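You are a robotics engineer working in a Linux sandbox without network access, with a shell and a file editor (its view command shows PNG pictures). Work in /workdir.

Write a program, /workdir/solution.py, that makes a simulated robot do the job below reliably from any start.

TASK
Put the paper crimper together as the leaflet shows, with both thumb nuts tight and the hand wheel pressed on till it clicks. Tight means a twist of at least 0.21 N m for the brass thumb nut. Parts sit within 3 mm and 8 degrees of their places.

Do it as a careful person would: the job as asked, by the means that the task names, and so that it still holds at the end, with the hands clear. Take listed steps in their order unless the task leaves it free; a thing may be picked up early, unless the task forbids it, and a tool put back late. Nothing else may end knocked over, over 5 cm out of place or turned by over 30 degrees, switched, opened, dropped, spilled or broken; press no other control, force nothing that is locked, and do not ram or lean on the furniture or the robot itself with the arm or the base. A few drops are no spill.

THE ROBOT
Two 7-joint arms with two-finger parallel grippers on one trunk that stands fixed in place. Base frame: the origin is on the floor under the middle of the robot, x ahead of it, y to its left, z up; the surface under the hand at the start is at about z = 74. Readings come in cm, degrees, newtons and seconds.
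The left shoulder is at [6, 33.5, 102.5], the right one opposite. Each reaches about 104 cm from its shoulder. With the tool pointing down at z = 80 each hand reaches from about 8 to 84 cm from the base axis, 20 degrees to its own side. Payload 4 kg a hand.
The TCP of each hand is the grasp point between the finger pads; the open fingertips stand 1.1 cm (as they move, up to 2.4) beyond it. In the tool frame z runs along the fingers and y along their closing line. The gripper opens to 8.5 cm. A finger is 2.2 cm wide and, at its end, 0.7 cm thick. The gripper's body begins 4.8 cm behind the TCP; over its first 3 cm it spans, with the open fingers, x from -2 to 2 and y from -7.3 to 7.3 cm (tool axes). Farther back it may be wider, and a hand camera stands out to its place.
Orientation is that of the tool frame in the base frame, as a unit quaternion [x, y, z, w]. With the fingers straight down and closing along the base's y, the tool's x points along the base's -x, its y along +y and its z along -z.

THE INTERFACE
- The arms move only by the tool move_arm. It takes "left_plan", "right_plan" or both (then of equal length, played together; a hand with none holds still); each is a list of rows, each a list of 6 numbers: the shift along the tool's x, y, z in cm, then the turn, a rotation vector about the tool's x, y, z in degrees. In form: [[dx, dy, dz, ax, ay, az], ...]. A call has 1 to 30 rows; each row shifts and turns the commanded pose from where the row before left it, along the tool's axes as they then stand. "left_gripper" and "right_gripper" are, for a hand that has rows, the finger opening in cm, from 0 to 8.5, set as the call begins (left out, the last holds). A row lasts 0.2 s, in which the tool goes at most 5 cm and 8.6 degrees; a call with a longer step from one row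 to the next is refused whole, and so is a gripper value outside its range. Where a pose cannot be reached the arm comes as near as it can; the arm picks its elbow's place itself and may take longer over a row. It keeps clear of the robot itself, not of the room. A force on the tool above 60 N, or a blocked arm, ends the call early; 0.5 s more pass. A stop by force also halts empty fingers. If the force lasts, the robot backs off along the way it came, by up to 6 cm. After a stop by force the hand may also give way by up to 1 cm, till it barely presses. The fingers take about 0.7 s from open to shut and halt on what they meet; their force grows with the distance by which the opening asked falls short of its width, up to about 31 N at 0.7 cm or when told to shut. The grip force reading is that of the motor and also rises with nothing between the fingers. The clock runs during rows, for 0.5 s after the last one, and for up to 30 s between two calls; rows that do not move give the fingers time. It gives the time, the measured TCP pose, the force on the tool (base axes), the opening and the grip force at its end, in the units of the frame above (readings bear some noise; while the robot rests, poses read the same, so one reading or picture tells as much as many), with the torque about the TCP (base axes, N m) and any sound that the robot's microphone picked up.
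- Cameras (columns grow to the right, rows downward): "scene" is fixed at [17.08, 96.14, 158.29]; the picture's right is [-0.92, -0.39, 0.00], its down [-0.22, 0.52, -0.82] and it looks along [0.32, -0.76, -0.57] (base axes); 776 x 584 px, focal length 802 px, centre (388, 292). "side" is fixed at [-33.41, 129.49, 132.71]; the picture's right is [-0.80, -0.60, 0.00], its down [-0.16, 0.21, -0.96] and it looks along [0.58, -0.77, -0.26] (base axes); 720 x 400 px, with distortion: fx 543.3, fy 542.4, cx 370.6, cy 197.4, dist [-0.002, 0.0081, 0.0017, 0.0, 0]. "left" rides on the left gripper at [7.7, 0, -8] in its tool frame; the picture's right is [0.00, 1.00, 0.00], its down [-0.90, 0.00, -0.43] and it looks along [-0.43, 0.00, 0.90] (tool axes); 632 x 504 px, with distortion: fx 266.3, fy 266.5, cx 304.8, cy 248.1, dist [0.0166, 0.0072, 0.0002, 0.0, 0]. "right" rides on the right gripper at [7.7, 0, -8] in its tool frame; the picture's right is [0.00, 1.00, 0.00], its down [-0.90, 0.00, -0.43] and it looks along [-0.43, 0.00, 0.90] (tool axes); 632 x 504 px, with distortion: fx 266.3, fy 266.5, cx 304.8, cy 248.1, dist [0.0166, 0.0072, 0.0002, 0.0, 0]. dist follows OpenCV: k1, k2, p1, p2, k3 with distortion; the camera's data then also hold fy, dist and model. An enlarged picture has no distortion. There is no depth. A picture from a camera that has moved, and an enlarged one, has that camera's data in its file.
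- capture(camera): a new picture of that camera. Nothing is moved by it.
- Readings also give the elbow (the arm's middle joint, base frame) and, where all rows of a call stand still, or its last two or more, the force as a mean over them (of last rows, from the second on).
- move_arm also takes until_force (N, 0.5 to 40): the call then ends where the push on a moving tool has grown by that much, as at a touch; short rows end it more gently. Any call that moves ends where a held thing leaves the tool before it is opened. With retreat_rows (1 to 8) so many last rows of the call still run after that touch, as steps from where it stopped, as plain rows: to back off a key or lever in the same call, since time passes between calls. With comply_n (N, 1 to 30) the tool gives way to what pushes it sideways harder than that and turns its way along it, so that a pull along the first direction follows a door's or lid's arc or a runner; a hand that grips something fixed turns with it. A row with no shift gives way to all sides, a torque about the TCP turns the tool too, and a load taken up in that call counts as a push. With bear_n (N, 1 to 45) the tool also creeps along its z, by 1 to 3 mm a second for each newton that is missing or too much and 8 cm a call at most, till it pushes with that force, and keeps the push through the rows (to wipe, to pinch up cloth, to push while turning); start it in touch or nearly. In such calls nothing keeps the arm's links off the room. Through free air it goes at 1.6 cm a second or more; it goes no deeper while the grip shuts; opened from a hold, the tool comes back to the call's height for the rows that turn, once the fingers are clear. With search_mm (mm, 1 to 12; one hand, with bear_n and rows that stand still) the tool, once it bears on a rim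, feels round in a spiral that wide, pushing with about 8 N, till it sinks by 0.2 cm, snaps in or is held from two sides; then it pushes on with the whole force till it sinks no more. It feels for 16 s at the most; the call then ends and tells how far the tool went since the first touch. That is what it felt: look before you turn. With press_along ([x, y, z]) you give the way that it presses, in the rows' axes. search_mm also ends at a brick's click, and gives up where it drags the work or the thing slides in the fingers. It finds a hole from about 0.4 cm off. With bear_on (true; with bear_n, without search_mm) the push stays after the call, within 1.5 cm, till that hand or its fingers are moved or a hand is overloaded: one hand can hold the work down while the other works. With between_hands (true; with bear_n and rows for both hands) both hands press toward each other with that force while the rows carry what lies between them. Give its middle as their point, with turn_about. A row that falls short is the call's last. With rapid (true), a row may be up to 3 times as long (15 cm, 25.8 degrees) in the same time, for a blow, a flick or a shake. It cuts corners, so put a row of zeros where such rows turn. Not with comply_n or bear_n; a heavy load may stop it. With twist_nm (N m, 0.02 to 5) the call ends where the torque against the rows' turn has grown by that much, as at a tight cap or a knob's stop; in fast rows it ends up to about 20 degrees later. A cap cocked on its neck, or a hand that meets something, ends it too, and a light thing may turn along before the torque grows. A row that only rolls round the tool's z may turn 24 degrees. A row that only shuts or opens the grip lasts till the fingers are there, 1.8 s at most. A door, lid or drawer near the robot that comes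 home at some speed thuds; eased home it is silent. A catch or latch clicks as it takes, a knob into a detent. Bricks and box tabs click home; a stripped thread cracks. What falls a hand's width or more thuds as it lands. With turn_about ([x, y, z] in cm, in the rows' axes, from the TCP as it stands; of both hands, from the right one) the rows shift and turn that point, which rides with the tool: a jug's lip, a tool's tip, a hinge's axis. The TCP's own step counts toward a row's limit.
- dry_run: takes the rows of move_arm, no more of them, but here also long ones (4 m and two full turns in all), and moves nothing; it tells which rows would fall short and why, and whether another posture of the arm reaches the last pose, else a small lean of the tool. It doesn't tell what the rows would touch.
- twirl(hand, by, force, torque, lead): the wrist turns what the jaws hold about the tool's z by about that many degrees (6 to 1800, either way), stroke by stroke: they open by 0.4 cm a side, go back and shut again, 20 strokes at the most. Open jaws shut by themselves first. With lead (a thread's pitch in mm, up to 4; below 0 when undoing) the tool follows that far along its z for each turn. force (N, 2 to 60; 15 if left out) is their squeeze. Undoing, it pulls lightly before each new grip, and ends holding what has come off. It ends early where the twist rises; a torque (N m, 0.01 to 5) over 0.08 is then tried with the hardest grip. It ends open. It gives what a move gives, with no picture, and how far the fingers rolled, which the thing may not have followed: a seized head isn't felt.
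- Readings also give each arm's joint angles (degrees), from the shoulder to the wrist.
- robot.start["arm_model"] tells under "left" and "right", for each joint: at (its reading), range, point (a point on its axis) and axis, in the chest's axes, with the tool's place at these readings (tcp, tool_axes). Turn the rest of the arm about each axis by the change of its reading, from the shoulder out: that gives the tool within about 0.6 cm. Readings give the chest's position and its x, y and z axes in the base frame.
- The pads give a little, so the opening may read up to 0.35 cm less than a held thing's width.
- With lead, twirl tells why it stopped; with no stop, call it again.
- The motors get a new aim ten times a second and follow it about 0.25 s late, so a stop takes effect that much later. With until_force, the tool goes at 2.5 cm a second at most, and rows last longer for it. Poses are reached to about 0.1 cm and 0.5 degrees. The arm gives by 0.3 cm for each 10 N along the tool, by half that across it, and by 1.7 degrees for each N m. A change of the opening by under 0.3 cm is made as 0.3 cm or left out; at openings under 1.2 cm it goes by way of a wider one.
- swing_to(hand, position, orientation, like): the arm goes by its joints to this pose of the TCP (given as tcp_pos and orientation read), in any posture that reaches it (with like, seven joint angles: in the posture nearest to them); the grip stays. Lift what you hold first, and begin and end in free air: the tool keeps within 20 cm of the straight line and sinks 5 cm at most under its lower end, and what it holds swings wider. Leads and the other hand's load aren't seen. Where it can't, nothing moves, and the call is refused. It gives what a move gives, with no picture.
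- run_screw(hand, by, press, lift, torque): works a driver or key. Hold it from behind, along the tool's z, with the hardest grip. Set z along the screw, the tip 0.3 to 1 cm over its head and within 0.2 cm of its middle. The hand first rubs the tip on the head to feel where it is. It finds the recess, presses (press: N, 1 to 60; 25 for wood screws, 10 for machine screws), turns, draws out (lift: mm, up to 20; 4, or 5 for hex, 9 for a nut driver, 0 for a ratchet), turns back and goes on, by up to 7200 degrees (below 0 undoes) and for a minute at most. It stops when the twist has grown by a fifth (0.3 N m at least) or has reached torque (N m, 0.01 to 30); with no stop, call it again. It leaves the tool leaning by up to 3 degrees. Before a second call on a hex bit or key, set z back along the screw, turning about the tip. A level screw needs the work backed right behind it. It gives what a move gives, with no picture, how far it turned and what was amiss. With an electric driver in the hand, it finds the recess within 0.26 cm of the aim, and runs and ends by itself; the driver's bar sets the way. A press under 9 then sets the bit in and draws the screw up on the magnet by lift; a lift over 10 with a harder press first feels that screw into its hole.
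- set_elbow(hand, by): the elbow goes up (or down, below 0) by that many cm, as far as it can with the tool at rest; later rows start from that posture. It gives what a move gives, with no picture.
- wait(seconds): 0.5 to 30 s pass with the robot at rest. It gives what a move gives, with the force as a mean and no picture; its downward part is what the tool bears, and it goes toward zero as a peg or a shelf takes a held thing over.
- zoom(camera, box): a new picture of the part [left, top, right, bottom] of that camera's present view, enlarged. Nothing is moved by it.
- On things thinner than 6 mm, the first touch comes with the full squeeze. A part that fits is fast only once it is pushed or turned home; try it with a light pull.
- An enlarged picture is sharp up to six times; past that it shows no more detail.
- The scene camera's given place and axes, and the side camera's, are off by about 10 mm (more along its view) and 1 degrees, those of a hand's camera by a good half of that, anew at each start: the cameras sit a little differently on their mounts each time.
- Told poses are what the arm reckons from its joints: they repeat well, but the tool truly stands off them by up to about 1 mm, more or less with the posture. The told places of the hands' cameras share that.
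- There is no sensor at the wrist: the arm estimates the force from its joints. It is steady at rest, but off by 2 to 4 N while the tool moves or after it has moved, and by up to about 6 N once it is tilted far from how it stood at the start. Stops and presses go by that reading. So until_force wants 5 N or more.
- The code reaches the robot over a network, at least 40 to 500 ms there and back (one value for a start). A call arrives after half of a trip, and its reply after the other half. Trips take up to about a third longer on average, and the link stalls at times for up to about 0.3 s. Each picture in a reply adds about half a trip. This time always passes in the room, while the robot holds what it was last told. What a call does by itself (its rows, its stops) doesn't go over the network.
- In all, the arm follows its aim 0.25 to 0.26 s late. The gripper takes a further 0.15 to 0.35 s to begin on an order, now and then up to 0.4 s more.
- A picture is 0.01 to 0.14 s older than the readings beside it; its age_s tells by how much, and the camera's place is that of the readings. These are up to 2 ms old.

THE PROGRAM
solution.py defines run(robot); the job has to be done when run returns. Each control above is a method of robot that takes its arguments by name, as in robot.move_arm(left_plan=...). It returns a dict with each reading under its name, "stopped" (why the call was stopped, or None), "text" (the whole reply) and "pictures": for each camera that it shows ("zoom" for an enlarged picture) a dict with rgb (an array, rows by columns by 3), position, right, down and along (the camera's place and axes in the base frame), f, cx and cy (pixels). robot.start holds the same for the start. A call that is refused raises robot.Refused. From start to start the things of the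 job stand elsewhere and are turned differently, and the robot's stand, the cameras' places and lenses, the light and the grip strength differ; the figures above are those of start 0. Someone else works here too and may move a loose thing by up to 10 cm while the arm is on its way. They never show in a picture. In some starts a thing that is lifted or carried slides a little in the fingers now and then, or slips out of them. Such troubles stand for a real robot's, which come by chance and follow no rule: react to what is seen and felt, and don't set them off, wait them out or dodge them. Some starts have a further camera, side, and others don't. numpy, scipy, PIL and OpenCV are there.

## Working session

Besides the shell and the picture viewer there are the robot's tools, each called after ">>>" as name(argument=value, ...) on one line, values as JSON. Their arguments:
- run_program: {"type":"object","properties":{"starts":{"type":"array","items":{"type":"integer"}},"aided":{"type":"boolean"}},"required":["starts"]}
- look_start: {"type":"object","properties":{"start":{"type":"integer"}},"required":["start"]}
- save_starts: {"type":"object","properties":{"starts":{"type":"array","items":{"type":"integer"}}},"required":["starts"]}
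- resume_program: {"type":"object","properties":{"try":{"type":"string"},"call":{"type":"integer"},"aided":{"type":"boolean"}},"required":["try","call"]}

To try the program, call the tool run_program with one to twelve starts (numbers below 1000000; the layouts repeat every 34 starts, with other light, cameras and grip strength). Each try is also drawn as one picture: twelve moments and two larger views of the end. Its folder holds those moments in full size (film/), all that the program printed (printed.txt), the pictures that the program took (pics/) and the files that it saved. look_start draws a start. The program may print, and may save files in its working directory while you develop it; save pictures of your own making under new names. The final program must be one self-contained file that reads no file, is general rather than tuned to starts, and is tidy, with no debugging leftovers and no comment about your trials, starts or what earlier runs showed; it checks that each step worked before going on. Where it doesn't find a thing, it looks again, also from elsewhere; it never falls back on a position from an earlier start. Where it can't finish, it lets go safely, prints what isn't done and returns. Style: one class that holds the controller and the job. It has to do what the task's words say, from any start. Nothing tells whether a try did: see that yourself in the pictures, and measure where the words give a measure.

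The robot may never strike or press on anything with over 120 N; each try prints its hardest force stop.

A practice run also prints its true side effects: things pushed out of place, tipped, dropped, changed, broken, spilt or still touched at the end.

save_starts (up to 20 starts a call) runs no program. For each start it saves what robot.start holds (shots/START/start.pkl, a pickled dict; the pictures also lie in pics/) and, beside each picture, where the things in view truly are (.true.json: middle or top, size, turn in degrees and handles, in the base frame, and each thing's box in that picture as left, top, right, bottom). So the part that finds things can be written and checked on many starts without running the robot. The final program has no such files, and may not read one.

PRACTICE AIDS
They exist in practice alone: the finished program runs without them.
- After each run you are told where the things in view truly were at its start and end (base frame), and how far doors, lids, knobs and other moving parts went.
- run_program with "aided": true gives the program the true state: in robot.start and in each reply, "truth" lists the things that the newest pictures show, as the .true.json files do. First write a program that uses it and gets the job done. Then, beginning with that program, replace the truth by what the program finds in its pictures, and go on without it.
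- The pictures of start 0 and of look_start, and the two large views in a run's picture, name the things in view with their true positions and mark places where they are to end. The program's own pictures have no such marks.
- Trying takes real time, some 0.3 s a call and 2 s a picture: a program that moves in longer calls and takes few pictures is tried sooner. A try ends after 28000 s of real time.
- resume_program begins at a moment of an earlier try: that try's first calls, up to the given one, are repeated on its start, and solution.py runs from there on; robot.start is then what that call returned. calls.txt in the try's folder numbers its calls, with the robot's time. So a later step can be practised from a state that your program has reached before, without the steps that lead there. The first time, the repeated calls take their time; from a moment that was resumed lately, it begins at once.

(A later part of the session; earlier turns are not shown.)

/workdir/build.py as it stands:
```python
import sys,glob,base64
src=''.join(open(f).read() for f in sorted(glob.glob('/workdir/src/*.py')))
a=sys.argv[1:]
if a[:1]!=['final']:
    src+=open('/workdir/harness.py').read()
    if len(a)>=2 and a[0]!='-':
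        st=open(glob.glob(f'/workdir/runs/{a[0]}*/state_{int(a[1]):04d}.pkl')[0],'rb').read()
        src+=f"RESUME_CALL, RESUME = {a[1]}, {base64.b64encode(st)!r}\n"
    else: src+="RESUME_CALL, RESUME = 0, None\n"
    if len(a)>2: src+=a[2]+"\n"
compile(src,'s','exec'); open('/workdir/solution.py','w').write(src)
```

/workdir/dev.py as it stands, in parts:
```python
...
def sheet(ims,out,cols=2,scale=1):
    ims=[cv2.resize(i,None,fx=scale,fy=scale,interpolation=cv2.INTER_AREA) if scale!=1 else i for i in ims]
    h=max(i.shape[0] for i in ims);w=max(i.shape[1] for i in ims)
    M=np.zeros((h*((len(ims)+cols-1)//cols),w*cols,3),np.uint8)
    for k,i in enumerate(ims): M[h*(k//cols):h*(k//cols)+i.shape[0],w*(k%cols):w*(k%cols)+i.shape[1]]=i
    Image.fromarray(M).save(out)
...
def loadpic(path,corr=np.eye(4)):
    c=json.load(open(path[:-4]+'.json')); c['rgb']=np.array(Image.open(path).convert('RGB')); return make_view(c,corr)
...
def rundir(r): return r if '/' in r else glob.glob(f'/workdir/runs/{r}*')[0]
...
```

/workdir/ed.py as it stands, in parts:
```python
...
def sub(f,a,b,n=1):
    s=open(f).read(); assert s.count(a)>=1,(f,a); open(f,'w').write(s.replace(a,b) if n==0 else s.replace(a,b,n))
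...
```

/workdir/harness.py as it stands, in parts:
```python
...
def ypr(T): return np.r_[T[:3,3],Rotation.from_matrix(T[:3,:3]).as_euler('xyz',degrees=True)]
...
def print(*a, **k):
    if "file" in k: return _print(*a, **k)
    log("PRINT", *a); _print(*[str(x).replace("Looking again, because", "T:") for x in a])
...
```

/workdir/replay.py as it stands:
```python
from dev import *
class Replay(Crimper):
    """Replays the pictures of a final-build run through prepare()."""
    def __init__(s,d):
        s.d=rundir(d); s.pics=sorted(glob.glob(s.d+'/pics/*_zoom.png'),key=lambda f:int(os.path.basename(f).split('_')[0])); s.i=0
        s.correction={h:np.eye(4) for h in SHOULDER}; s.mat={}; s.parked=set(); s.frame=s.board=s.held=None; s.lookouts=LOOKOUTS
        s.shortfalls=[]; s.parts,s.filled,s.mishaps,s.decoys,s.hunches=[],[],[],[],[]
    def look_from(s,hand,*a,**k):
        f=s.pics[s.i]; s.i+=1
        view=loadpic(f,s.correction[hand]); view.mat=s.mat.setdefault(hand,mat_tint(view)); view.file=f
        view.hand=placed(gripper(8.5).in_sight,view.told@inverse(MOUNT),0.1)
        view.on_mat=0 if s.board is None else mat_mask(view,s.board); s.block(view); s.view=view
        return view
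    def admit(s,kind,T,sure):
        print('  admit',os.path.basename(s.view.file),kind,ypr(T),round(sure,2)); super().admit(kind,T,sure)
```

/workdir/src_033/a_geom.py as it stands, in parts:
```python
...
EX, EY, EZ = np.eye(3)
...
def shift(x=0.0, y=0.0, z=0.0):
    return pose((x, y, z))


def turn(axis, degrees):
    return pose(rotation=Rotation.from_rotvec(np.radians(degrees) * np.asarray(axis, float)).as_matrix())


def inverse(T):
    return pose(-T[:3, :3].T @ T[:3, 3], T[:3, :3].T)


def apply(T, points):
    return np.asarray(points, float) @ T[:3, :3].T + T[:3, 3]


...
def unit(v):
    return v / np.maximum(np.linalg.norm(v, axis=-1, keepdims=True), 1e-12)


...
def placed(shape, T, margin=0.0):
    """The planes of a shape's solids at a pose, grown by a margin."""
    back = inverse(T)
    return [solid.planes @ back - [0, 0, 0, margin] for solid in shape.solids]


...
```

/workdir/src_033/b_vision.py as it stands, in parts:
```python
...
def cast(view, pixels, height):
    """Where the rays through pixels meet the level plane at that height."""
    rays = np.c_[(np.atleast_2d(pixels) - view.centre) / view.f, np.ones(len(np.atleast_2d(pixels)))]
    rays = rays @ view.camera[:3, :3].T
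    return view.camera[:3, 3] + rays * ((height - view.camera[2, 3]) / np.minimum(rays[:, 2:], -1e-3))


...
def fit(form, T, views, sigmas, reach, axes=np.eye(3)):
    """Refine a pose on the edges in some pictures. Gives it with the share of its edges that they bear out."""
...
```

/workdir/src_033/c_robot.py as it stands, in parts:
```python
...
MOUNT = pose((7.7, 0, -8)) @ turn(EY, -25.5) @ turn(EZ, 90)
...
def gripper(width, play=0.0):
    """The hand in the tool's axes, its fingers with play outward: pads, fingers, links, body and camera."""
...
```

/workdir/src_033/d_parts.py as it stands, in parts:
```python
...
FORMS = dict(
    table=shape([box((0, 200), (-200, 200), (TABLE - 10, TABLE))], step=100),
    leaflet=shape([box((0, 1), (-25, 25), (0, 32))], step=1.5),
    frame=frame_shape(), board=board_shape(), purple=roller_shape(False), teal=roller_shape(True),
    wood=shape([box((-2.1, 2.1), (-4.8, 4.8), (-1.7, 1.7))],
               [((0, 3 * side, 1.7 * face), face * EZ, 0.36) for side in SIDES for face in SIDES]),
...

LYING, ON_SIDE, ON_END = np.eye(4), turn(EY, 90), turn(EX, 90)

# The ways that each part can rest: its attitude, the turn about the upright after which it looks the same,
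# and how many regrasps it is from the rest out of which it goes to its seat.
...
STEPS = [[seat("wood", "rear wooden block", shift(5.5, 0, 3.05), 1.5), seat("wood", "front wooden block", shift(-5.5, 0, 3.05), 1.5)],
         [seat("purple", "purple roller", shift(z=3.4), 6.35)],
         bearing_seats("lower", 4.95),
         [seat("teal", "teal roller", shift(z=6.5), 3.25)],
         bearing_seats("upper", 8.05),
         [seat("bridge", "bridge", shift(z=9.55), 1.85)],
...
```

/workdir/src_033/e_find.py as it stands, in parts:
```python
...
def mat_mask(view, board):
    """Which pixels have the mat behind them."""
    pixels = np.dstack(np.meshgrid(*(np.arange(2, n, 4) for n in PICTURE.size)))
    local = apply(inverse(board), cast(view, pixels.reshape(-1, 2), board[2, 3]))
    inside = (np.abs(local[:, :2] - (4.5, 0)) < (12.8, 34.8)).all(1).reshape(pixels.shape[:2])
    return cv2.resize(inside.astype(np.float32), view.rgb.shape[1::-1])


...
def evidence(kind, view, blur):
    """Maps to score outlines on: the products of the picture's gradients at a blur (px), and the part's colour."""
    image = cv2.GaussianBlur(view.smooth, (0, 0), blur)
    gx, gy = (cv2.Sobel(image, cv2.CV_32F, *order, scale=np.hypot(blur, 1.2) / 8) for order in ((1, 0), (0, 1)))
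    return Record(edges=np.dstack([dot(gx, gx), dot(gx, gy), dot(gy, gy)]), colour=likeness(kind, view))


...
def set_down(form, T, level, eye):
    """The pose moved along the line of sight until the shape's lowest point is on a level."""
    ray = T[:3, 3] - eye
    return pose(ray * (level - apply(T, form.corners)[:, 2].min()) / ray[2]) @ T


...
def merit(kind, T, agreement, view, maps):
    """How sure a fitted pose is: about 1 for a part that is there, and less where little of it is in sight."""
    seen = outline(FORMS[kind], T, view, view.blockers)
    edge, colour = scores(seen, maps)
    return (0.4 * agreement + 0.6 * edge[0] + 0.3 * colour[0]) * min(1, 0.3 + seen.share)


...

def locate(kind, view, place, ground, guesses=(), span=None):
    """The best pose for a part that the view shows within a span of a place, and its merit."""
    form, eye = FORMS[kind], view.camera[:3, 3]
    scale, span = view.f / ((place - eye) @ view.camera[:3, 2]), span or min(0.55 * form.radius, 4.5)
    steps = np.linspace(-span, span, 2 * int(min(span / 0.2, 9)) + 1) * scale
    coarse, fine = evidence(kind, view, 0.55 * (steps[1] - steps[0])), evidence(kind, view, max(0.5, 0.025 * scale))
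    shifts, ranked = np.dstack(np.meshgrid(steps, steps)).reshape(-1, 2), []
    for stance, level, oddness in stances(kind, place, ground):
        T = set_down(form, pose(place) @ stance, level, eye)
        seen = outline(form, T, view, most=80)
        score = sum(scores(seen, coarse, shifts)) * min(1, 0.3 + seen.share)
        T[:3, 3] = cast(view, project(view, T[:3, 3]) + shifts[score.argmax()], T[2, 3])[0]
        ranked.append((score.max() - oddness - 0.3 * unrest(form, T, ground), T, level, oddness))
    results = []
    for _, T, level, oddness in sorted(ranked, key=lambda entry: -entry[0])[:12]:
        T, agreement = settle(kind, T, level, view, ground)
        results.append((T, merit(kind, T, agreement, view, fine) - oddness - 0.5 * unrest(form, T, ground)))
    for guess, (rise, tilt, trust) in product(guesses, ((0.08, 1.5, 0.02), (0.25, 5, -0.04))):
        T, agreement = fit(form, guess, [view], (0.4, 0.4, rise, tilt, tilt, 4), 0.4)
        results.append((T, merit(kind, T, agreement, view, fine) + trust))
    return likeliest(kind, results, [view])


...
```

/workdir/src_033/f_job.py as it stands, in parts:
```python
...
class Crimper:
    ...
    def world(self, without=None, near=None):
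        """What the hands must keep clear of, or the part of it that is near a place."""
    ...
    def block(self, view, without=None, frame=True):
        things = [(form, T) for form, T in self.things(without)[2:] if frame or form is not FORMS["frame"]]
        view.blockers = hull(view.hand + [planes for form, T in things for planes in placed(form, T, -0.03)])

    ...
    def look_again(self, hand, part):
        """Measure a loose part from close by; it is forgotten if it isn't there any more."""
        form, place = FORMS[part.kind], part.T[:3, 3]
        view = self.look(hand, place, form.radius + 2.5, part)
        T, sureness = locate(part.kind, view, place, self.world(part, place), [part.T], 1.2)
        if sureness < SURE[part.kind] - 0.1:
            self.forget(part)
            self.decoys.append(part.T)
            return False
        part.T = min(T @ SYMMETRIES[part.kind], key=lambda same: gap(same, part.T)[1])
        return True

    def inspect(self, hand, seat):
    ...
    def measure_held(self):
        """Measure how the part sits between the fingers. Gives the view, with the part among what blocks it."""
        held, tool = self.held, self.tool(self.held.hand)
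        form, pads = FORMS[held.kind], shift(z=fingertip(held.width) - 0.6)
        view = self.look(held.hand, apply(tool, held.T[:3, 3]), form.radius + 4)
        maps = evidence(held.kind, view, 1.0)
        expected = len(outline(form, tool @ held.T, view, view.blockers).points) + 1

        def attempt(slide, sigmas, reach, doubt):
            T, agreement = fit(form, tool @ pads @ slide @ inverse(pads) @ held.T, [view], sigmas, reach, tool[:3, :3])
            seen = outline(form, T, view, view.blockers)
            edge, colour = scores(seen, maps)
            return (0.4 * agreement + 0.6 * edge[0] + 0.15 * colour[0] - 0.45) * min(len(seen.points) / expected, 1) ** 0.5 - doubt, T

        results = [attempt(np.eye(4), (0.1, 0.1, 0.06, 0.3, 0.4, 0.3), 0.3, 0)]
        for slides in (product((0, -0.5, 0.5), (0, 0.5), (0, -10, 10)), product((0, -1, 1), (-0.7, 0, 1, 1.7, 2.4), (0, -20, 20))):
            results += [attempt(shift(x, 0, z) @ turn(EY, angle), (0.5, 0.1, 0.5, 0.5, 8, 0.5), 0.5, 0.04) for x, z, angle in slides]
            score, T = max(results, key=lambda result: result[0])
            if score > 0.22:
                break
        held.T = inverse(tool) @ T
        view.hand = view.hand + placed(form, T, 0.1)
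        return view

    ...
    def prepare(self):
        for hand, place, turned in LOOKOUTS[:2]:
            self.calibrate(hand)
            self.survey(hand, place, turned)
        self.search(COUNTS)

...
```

View /workdir/v/a.png

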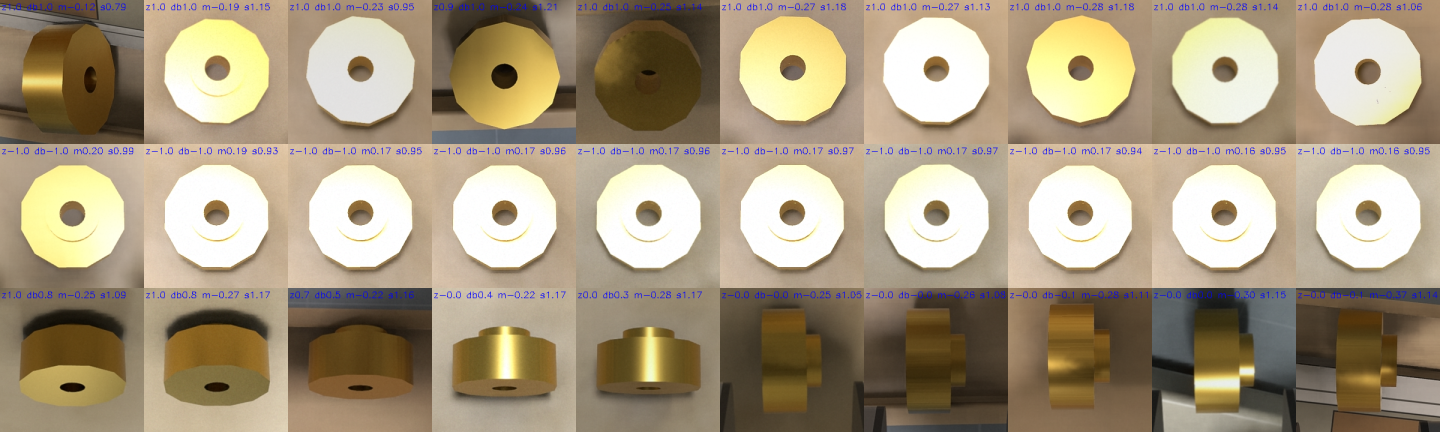

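```bash
cd /workdir; export OMP_NUM_THREADS=1 OPENBLAS_NUM_THREADS=1; cat ed.py; python3 - <<'E'
from ed import *
sub(D,'''LYING, ON_SIDE, ON_END = np.eye(4), turn(EY, 90), turn(EX, 90)
''','''LYING, ON_SIDE, ON_END = np.eye(4), turn(EY, 90), turn(EX, 90)
BOSS_SWAPPED = shift(z=0.4) @ turn(EX, 180)
''')
sub(F,'''def locate(kind, view, place''','''def boss_shows(T, view):
    """Whether a nut that was taken to show the camera its plain face has its boss on that side after all."""
    maps = evidence("nut", view, 1.0)
    plain, bossed = (merit("nut", *fit(FORMS["nut"], guess, [view], (0.1, 0.1, 0.1, 1, 1, 1), 0.2), view, maps)
                     for guess in (T, T @ BOSS_SWAPPED))
    return T[:3, 2] @ unit(view.camera[:3, 3] - T[:3, 3]) > 0.5 and bossed > 0.82 * plain


def locate(kind, view, place''')
sub(J,'''            return False
        part.T = min(T @ SYM''','''            return False
        if part.kind == "nut" and boss_shows(T, view):
            T = set_down(form, T @ BOSS_SWAPPED, apply(T, form.corners)[:, 2].min(), view.camera[:3, 3])
        part.T = min(T @ SYM''')
sub(J,'''                break
        held.T = inverse(tool) @ T
''','''                break
        if held.kind == "nut" and boss_shows(T, view):
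            T = T @ BOSS_SWAPPED
        held.T = inverse(tool) @ T
''')
E
cat > t45.py <<'E'
from replay import *
out=pickle.load(open('nutres2.pkl','rb'))
R=sorted([(r['D'][1][0]/r['D'][0][0],r['s']) for r in out if r['T'][:3,2]@unit(r['eye']-r['T'][:3,3])>0.5 and r['s']>0.75],reverse=True); print('table plain',np.round(R[:8],2).T)
R=sorted([(r['D'][0][0]/r['D'][1][0],r['s']) for r in out if r['T'][:3,2]@unit(r['eye']-r['T'][:3,3])<-0.5 and r['s']>0.75]); print('table boss',np.round(R[:20],2).T)
out=pickle.load(open('nutheld.pkl','rb'))
R=sorted([(r['r'][1][0]/r['r'][0][0],r['r'][0][0]) for r in out if r['T'][:3,2]@unit(r['eye']-r['T'][:3,3])>0.5],reverse=True); print('held',np.round(R[:30],2).T)
j=Replay('035_start23135'); j.__dict__.update(pickle.load(open('j23135.pkl','rb')))
def get(n,hand,w=8.5):
    view=loadpic(j.d+f'/pics/{n:03d}_zoom.png',j.correction[hand]); view.mat=j.mat[hand]
    view.hand=placed(gripper(w).in_sight,view.told@inverse(MOUNT),0.1)
    view.on_mat=mat_mask(view,j.board); j.block(view); return view
for n in (238,260,282):
    v=get(n,'right',3.6); place=cast(v,np.array([319,255.]),75.1)[0]
    T,s=locate('nut',v,place,j.world(near=place),[],1.2); print(n,ypr(T),s,boss_shows(T,v))
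import io,contextlib
k=Replay('035_start23135')
with contextlib.redirect_stdout(io.StringIO()): k.prepare()
k.filled=[s for st in STEPS[:6] for s in st]+[STEPS[6][1]]
k.parts=[p for p in k.parts if p.kind=='wheel']+[Record(kind='nut',T=T,seat=None,sureness=1)]
k.parked=set(); k.heard=''
open(rundir('035_start23135')+'/state_0242.pkl','wb').write(pickle.dumps({a:b for a,b in k.__dict__.items() if a not in('d','pics','i','view')}))
print([ (p.kind,ypr(p.T)) for p in k.parts])
E
python3 t45.py; python3 build.py 035_start23135 242
```

```text
R,D,F,J,V,G='src/c_robot.py','src/d_parts.py','src/e_find.py','src/f_job.py','src/b_vision.py','src/a_geom.py'
def sub(f,a,b,n=1):
    s=open(f).read(); assert s.count(a)>=1,(f,a); open(f,'w').write(s.replace(a,b) if n==0 else s.replace(a,b,n))
def between(f,a,b,new):
    s=open(f).read(); i=s.index(a); j=s.index(b,i); open(f,'w').write(s[:i]+new+s[j:])
table plain [[0.84 0.83 0.8  0.78 0.77 0.76 0.76 0.76]
 [1.15 0.79 1.21 1.14 1.18 1.13 0.95 1.18]]
table boss [[0.83 0.83 0.84 0.85 0.85 0.85 0.85 0.85 0.86 0.86 0.86 0.86 0.86 0.86 0.91 0.91 0.91 0.92 0.92 0.92]
 [0.99 0.93 0.95 0.96 0.96 0.94 0.97 0.97 0.95 0.95 0.97 0.96 0.96 0.98 1.05 1.05 1.06 1.05 1.05 1.06]]
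held [[0.99 0.98 0.95 0.95 0.93 0.92 0.92 0.91 0.91 0.91 0.91 0.91 0.91 0.9  0.9  0.9  0.89 0.88 0.87 0.75 0.73 0.73 0.72 0.72 0.72 0.72 0.72 0.72 0.72 0.72]
 [1.04 1.09 1.06 1.14 1.08 1.08 1.12 1.1  1.12 1.11 1.13 1.12 1.11 1.13 1.12 1.13 1.1  1.11 1.1  1.21 1.18 1.2  1.18 1.24 1.2  1.17 1.18 1.16 1.21 1.22]]
238 [ 56.293 -29.04   74.793  -0.003   0.005 -61.813] 1.1743894509906287 False
260 [ 56.439 -29.062  74.793   0.008  -0.007 -64.29 ] 1.174522959676688 False
282 [ 51.272 -28.89   74.717  -0.01    0.044 -88.033] 1.0206546997354173 True
[('wheel', array([ 64.951, -22.542,  77.087,  -0.262,   0.015,   0.13 ])), ('nut', array([ 51.272, -28.89 ,  74.717,  -0.01 ,   0.044, -88.033]))]
```

>>> resume_program(try="035_start23135", call=242)

```text
start 23135: the program ran to its end; ended at 1147 s after 98 calls; force stops 0; side effects: none; picture: runs/036_start23135/film.png
truly, at the start (base frame, cm): wooden feed block middle [49.0, 26.7, 76.4], turned -122.0 degrees; wooden feed block middle [48.2, -8.5, 76.3], turned 122.0 degrees; purple crimping roller middle [73.8, 32.0, 76.7], turned -4.0 degrees; teal crimping roller middle [73.8, -15.1, 76.7], turned 0.0 degrees; bearing block middle [58.0, 27.7, 75.9], turned 65.0 degrees; bearing block middle [55.0, 37.1, 75.9], turned -173.0 degrees; bearing block middle [51.4, 46.9, 75.1], turned 173.0 degrees; bearing block middle [60.7, 22.5, 75.9], turned 148.0 degrees; crimper bridge middle [66.5, 32.0, 76.3], turned -90.0 degrees; brass thumb nut middle [50.8, -20.3, 75.6], turned 98.0 degrees; brass thumb nut middle [56.3, -28.9, 74.7], turned -17.0 degrees; red hand wheel middle [65.0, -22.4, 77.1], turned 0.0 degrees; crimper frame middle [59.5, 8.5, 80.4], turned -90.0 degrees; crimper project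 board middle [64.0, 8.5, 75.7], turned -90.0 degrees
truly, at the end (base frame, cm): wooden feed block middle [54.1, 8.5, 78.0], turned 90.0 degrees; wooden feed block middle [65.1, 8.4, 78.0], turned 90.0 degrees; purple crimping roller middle [59.5, 8.5, 78.3], turned 0.0 degrees; teal crimping roller middle [59.5, 7.4, 81.4], turned 0.0 degrees; bearing block middle [59.5, 1.1, 79.8], turned -90.0 degrees; bearing block middle [59.5, 15.9, 79.8], turned 90.0 degrees; bearing block middle [59.5, 1.1, 82.9], turned -90.0 degrees; bearing block middle [59.5, 15.8, 82.9], turned 90.0 degrees; crimper bridge middle [59.6, 8.5, 84.4], turned 90.0 degrees; brass thumb nut middle [61.0, 1.8, 85.6], turned 45.0 degrees; brass thumb nut middle [58.0, 15.2, 85.6], turned -160.0 degrees; red hand wheel middle [59.5, -1.8, 81.4], turned 0.0 degrees
The crimper is put together.
calls 340 clock 1146.5 done 12
```

```bash
cd /workdir; grep -v "^  #" runs/036_start23135/log.txt | cut -c1-190 | head -50; grep twirl runs/036_start23135/log.txt | cut -c1-60,200-330; python3 -c "
from dev import *
fs=sorted(glob.glob('runs/036_start23135/ov_*.jpg'))[:15]
sheet([np.array(Image.open(f).convert('RGB')) for f in fs],'v/a.png',5,0.5)"
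```

```text
#242 CHOOSE left thumb nut right c2.8 w2.7 pick 46/87/34 l0 put 72/-13/91 l0 tcp [-0.    0.8   2.15] cam [0.86 0.5 ] 0.4s
#245 look_again nut True [ 51.27 -29.12  74.64 179.86  -0.18 152.01] moved [   0.     -0.23   -0.07 -152.51  -95.27   -0.07]
#245 CHOOSE TABLE nut left c12.0 w2.7 pick 60/-108/32 l45 put 36/18/37 l38 tcp [ 0.    1.02 -1.95] cam [-0.    0.79] 0.4s
#248 look_again nut True [  51.19  -28.95   74.66 -179.4     0.99  152.3 ] moved [-0.08  0.17  0.02 -1.2  -0.69  0.28]
#255 held nut moved [-0.11  0.01 -0.14 -0.01  0.05 -0.01]
#259 look_again nut True [41.29  8.47 75.5  90.07 -0.    1.33] moved [-0.01  0.07 -0.13 -7.52 -0.18  1.09]
#259 CHOOSE TABLE nut right c6.7 w2.7 pick 42/-34/32 l38 put 57/132/62 l38 tcp [0.   1.48 1.96] cam [-0.56  0.56] 0.4s
#262 look_again nut True [41.21  8.36 75.57 89.95 -0.01  1.1 ] moved [-0.08 -0.11  0.06 -0.12 -0.02 -0.23]
#271 held nut moved [-0.04 -0.02  0.02  0.    0.06  0.01]
#275 look_again nut True [  41.62    8.26   74.77   -0.1     0.04 -135.42] moved [ 0.15 -0.12 -0.13 10.62 10.27 -0.08]
#275 CHOOSE left thumb nut left c0.3 w2.7 pick 44/20/32 l0 put 57/-10/61 l0 tcp [-0.    0.    2.15] cam [ 0.87 -0.5 ] 0.3s
#278 look_again nut True [  41.51    8.28   74.89   -0.29    0.11 -135.19] moved [-0.1   0.02  0.13  0.18  0.08  0.23]
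#284 held nut moved [-0.05  0.16 -0.    0.    0.   -0.01]
#284 line_up frame [ 0.01 -0.04  0.04  0.01  0.02 -0.02] home [ 58.04  15.25  87.8  179.98   0.02 -29.81] off [-0.07  0.01  1.74  0.12 -0.06  0.15]
#287 held nut moved [ 0.02  0.01 -0.02  0.   -0.03 -0.  ]
#287 line_up frame [ 0.01 -0.02  0.02  0.03 -0.03  0.  ] home [  58.02   15.29   87.77 -179.98   -0.04  -29.79] off [-0.01 -0.05  0.73  0.09 -0.1   0.14]
#289 inspect left thumb nut short 0.75 sure 1.21 frame [ 0.01 -0.02  0.02  0.04 -0.03  0.  ]
#293 inspect left thumb nut short 0.47 sure 1.23 frame [ 0.07  0.02  0.03 -0.09  0.05 -0.  ]
#297 inspect left thumb nut short 0.22 sure 1.22 frame [ 0.09  0.01  0.05 -0.09  0.05 -0.02]
#301 inspect left thumb nut short 0.10 sure 1.21 frame [ 0.02  0.04  0.07  0.02 -0.02  0.07]
#304 inspect left thumb nut short 0.10 sure 1.19 frame [ 0.02  0.    0.08  0.02 -0.02  0.08]
#304 CHOOSE hand wheel right c0.2 w4.4 pick 60/80/55 l0 put 63/60/64 l0 tcp [-0.   -0.4   1.31] cam [-0.  1.] 0.5s
#307 look_again wheel True [ 64.98 -22.48  77.17   0.6    0.01   0.06] moved [ 0.03  0.06  0.09  0.86  0.   -0.07]
#315 held wheel moved [-0.07  0.1  -0.07  0.   -0.11 -0.  ]
#315 line_up frame [ 0.01 -0.02 -0.    0.   -0.   -0.01] home [  59.4    -2.17   82.67 -180.     -0.09   90.21] off [ 0.01 -2.62  0.11  0.07 -0.    0.2 ]
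#318 held wheel moved [ 0.   -0.02 -0.    0.   -0.03 -0.01]
#318 line_up frame [ 0.04 -0.02  0.08 -0.02 -0.02 -0.1 ] home [ 59.43  -2.17  82.74 179.99  -0.1   90.1 ] off [-0.05 -0.13 -0.03  0.06  0.01  0.22]
#339 inspect hand wheel short 0.05 sure 0.84 frame [ 0.05 -0.02  0.05 -0.01 -0.03 -0.19]
PRINT The crimper is put together.
PRINT calls 340 clock 1146.5 done 12
  #292 t943.1 twirl hand=left by=900 lead=1.0 torque=0.33 p[
  #296 t1017.9 twirl hand=left by=900 lead=1.0 torque=0.33 p
  #300 t1080.6 twirl hand=left by=900 lead=1.0 torque=0.33 por {'fingers rolled': 372.0, 'strokes': 6}
```

View /workdir/v/a.png

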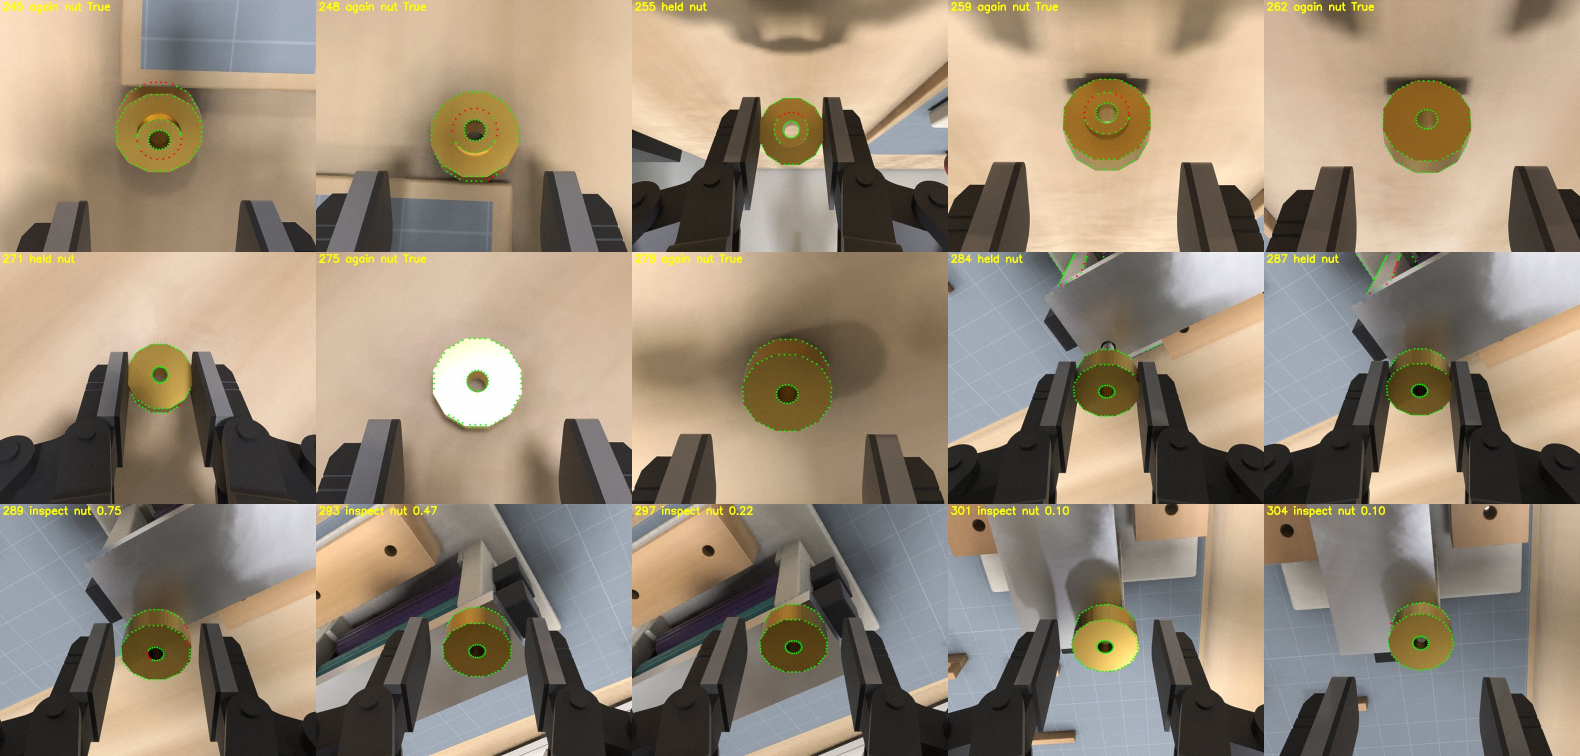

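```bash
cd /workdir; python3 build.py 035_start23135 242 "
_bs=boss_shows; _cnt=[0]
def boss_shows(T,v):
    _cnt[0]+=1
    return _cnt[0]>1 and _bs(T,v)
"; tail -6 solution.py | cut -c1-100
```

```text
_bs=boss_shows; _cnt=[0]
def boss_shows(T,v):
    _cnt[0]+=1
    return _cnt[0]>1 and _bs(T,v)
```

>>> resume_program(try="035_start23135", call=242)

```text
start 23135: the program ran to its end; ended at 1160 s after 109 calls; force stops 0; side effects: none; picture: runs/037_start23135/film.png
truly, at the start (base frame, cm): wooden feed block middle [49.0, 26.7, 76.4], turned -122.0 degrees; wooden feed block middle [48.2, -8.5, 76.3], turned 122.0 degrees; purple crimping roller middle [73.8, 32.0, 76.7], turned -4.0 degrees; teal crimping roller middle [73.8, -15.1, 76.7], turned 0.0 degrees; bearing block middle [58.0, 27.7, 75.9], turned 65.0 degrees; bearing block middle [55.0, 37.1, 75.9], turned -173.0 degrees; bearing block middle [51.4, 46.9, 75.1], turned 173.0 degrees; bearing block middle [60.7, 22.5, 75.9], turned 148.0 degrees; crimper bridge middle [66.5, 32.0, 76.3], turned -90.0 degrees; brass thumb nut middle [50.8, -20.3, 75.6], turned 98.0 degrees; brass thumb nut middle [56.3, -28.9, 74.7], turned -17.0 degrees; red hand wheel middle [65.0, -22.4, 77.1], turned 0.0 degrees; crimper frame middle [59.5, 8.5, 80.4], turned -90.0 degrees; crimper project board middle [64.0, 8.5, 75.7], turned -90.0 degrees
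truly, at the end (base frame, cm): wooden feed block middle [54.1, 8.5, 78.0], turned 90.0 degrees; wooden feed block middle [65.1, 8.5, 78.0], turned 90.0 degrees; purple crimping roller middle [59.5, 8.5, 78.3], turned 0.0 degrees; teal crimping roller middle [59.5, 7.5, 81.4], turned 0.0 degrees; bearing block middle [59.5, 1.1, 79.8], turned -90.0 degrees; bearing block middle [59.5, 16.0, 79.8], turned 90.0 degrees; bearing block middle [59.5, 1.1, 82.9], turned -90.0 degrees; bearing block middle [59.5, 15.9, 82.9], turned 90.0 degrees; crimper bridge middle [59.6, 8.5, 84.4], turned 90.0 degrees; brass thumb nut middle [61.0, 1.8, 85.6], turned 45.0 degrees; brass thumb nut middle [58.0, 15.2, 85.6], turned 170.0 degrees; red hand wheel middle [59.5, -1.7, 81.4], turned 0.0 degrees
T: the left thumb nut won't go in
The crimper is put together.
calls 351 clock 1159.6 done 12
```

```bash
cd /workdir; grep -v "^  #" runs/037_start23135/log.txt | cut -c1-170 | head -24; python3 build.py final; cp solution.py final_038.py; diff final_034.py solution.py; python3 -m pyflakes solution.py 2>&1 | head; awk 'length>150' solution.py | wc -l
```

```text
#242 CHOOSE left thumb nut right c2.8 w2.7 pick 46/87/34 l0 put 72/-13/91 l0 tcp [-0.    0.8   2.15] cam [0.86 0.5 ] 0.5s
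#245 look_again nut True [ 51.26 -28.93  74.64  -0.13   0.29 -87.96] moved [-0.02 -0.04 -0.08  0.24  0.12  0.07]
#252 held nut moved [   0.01    0.16   -0.32   -0.   -179.97    0.  ]
#252 line_up frame [ 0.04 -0.17  0.02  0.02  0.07 -0.  ] home [  58.57   15.54   83.81   -0.04   -0.09 -149.79] off [ -1.38  -0.65   6.07 -90.72 154.94   0.09]
PRINT Looking again, because the left thumb nut won't go in
#253 held nut moved [-0.08 -0.02  0.13 -0.04  0.07  0.  ]
#255 held nut moved [ 0.16 -0.04 -0.06  0.02 -0.19 -0.  ]
#259 look_again nut True [  41.36    8.38   74.88 -179.78    0.01   90.39] moved [-0.12 -0.02  0.12  0.24  0.02  0.16]
#263 inspect left thumb nut short 0.68 sure 0.23 frame [-0.04  0.01 -0.   -0.03 -0.09  0.08]
  found [('nut', [-18.1, -0.0, -0.0, -179.8, -0.0, 90.2], False)]
#263 CHOOSE TABLE nut right c10.8 w2.7 pick 57/-143/69 l52 put 59/50/63 l30 tcp [ 0.   1.3 -1.8] cam [-0.61  0.61] 0.9s
#266 look_again nut True [ 41.24   8.44  74.9  179.99   0.09  90.41] moved [-0.13  0.06  0.02 -0.08 -0.23  0.02]
#272 held nut moved [-0.11  0.01  0.02  0.01 -0.01  0.  ]
#276 look_again nut True [41.55  8.4  75.57 92.76  0.19 45.06] moved [-0.06  0.08  0.12 -3.53 -3.59  0.16]
#276 CHOOSE TABLE nut right c7.1 w2.7 pick 58/134/65 l40 put 60/46/69 l38 tcp [0.   1.78 1.57] cam [-0.56  0.56] 0.5s
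#279 look_again nut True [41.62  8.28 75.59 90.23  0.18 45.05] moved [ 0.07 -0.13  0.02 -1.78 -1.8  -0.01]
#285 held nut moved [ 0.    0.03  0.06 -0.13 -0.15  0.16]
#289 look_again nut True [41.57  8.39 74.85 -0.19  0.   45.32] moved [  0.05  -0.02  -0.05 -10.58 -10.54   0.53]
#289 CHOOSE left thumb nut left c0.3 w2.7 pick 44/20/31 l0 put 57/-10/61 l0 tcp [-0.    0.    2.15] cam [ 0.87 -0.5 ] 0.3s
#292 look_again nut True [41.51  8.34 74.92 -0.03 -0.07 45.86] moved [-0.06 -0.05  0.08  0.17  0.07  0.54]
#298 held nut moved [ 0.07  0.16 -0.01  0.01 -0.07 -0.01]
#298 line_up frame [ 0.01 -0.02  0.06  0.02  0.02 -0.03] home [ 57.94  15.32  87.82 179.98  -0.06 -29.83] off [-0.05 -0.08  1.81 -0.54  0.07  0.39]
#301 held nut moved [ 0.02  0.02 -0.01  0.   -0.02 -0.01]
#301 line_up frame [-0.   -0.02  0.05  0.03 -0.01 -0.01] home [  57.91   15.35   87.8  -180.     -0.09  -29.81] off [-0.   -0.04  0.72 -0.02 -0.14 -0.1 ]
496a497
> BOSS_SWAPPED = shift(z=0.4) @ turn(EX, 180)
756a758,765
> def boss_shows(T, view):
>     """Whether a nut that was taken to show the camera its plain face has its boss on that side after all."""
>     maps = evidence("nut", view, 1.0)
>     plain, bossed = (merit("nut", *fit(FORMS["nut"], guess, [view], (0.1, 0.1, 0.1, 1, 1, 1), 0.2), view, maps)
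>                      for guess in (T, T @ BOSS_SWAPPED))
>     return T[:3, 2] @ unit(view.camera[:3, 3] - T[:3, 3]) > 0.5 and bossed > 0.82 * plain
> 
> 
1172a1182,1183
>         if part.kind == "nut" and boss_shows(T, view):
>             T = set_down(form, T @ BOSS_SWAPPED, apply(T, form.corners)[:, 2].min(), view.camera[:3, 3])
1378a1390,1391
>         if held.kind == "nut" and boss_shows(T, view):
>             T = T @ BOSS_SWAPPED
python3.13: No module named pyflakes
0
```

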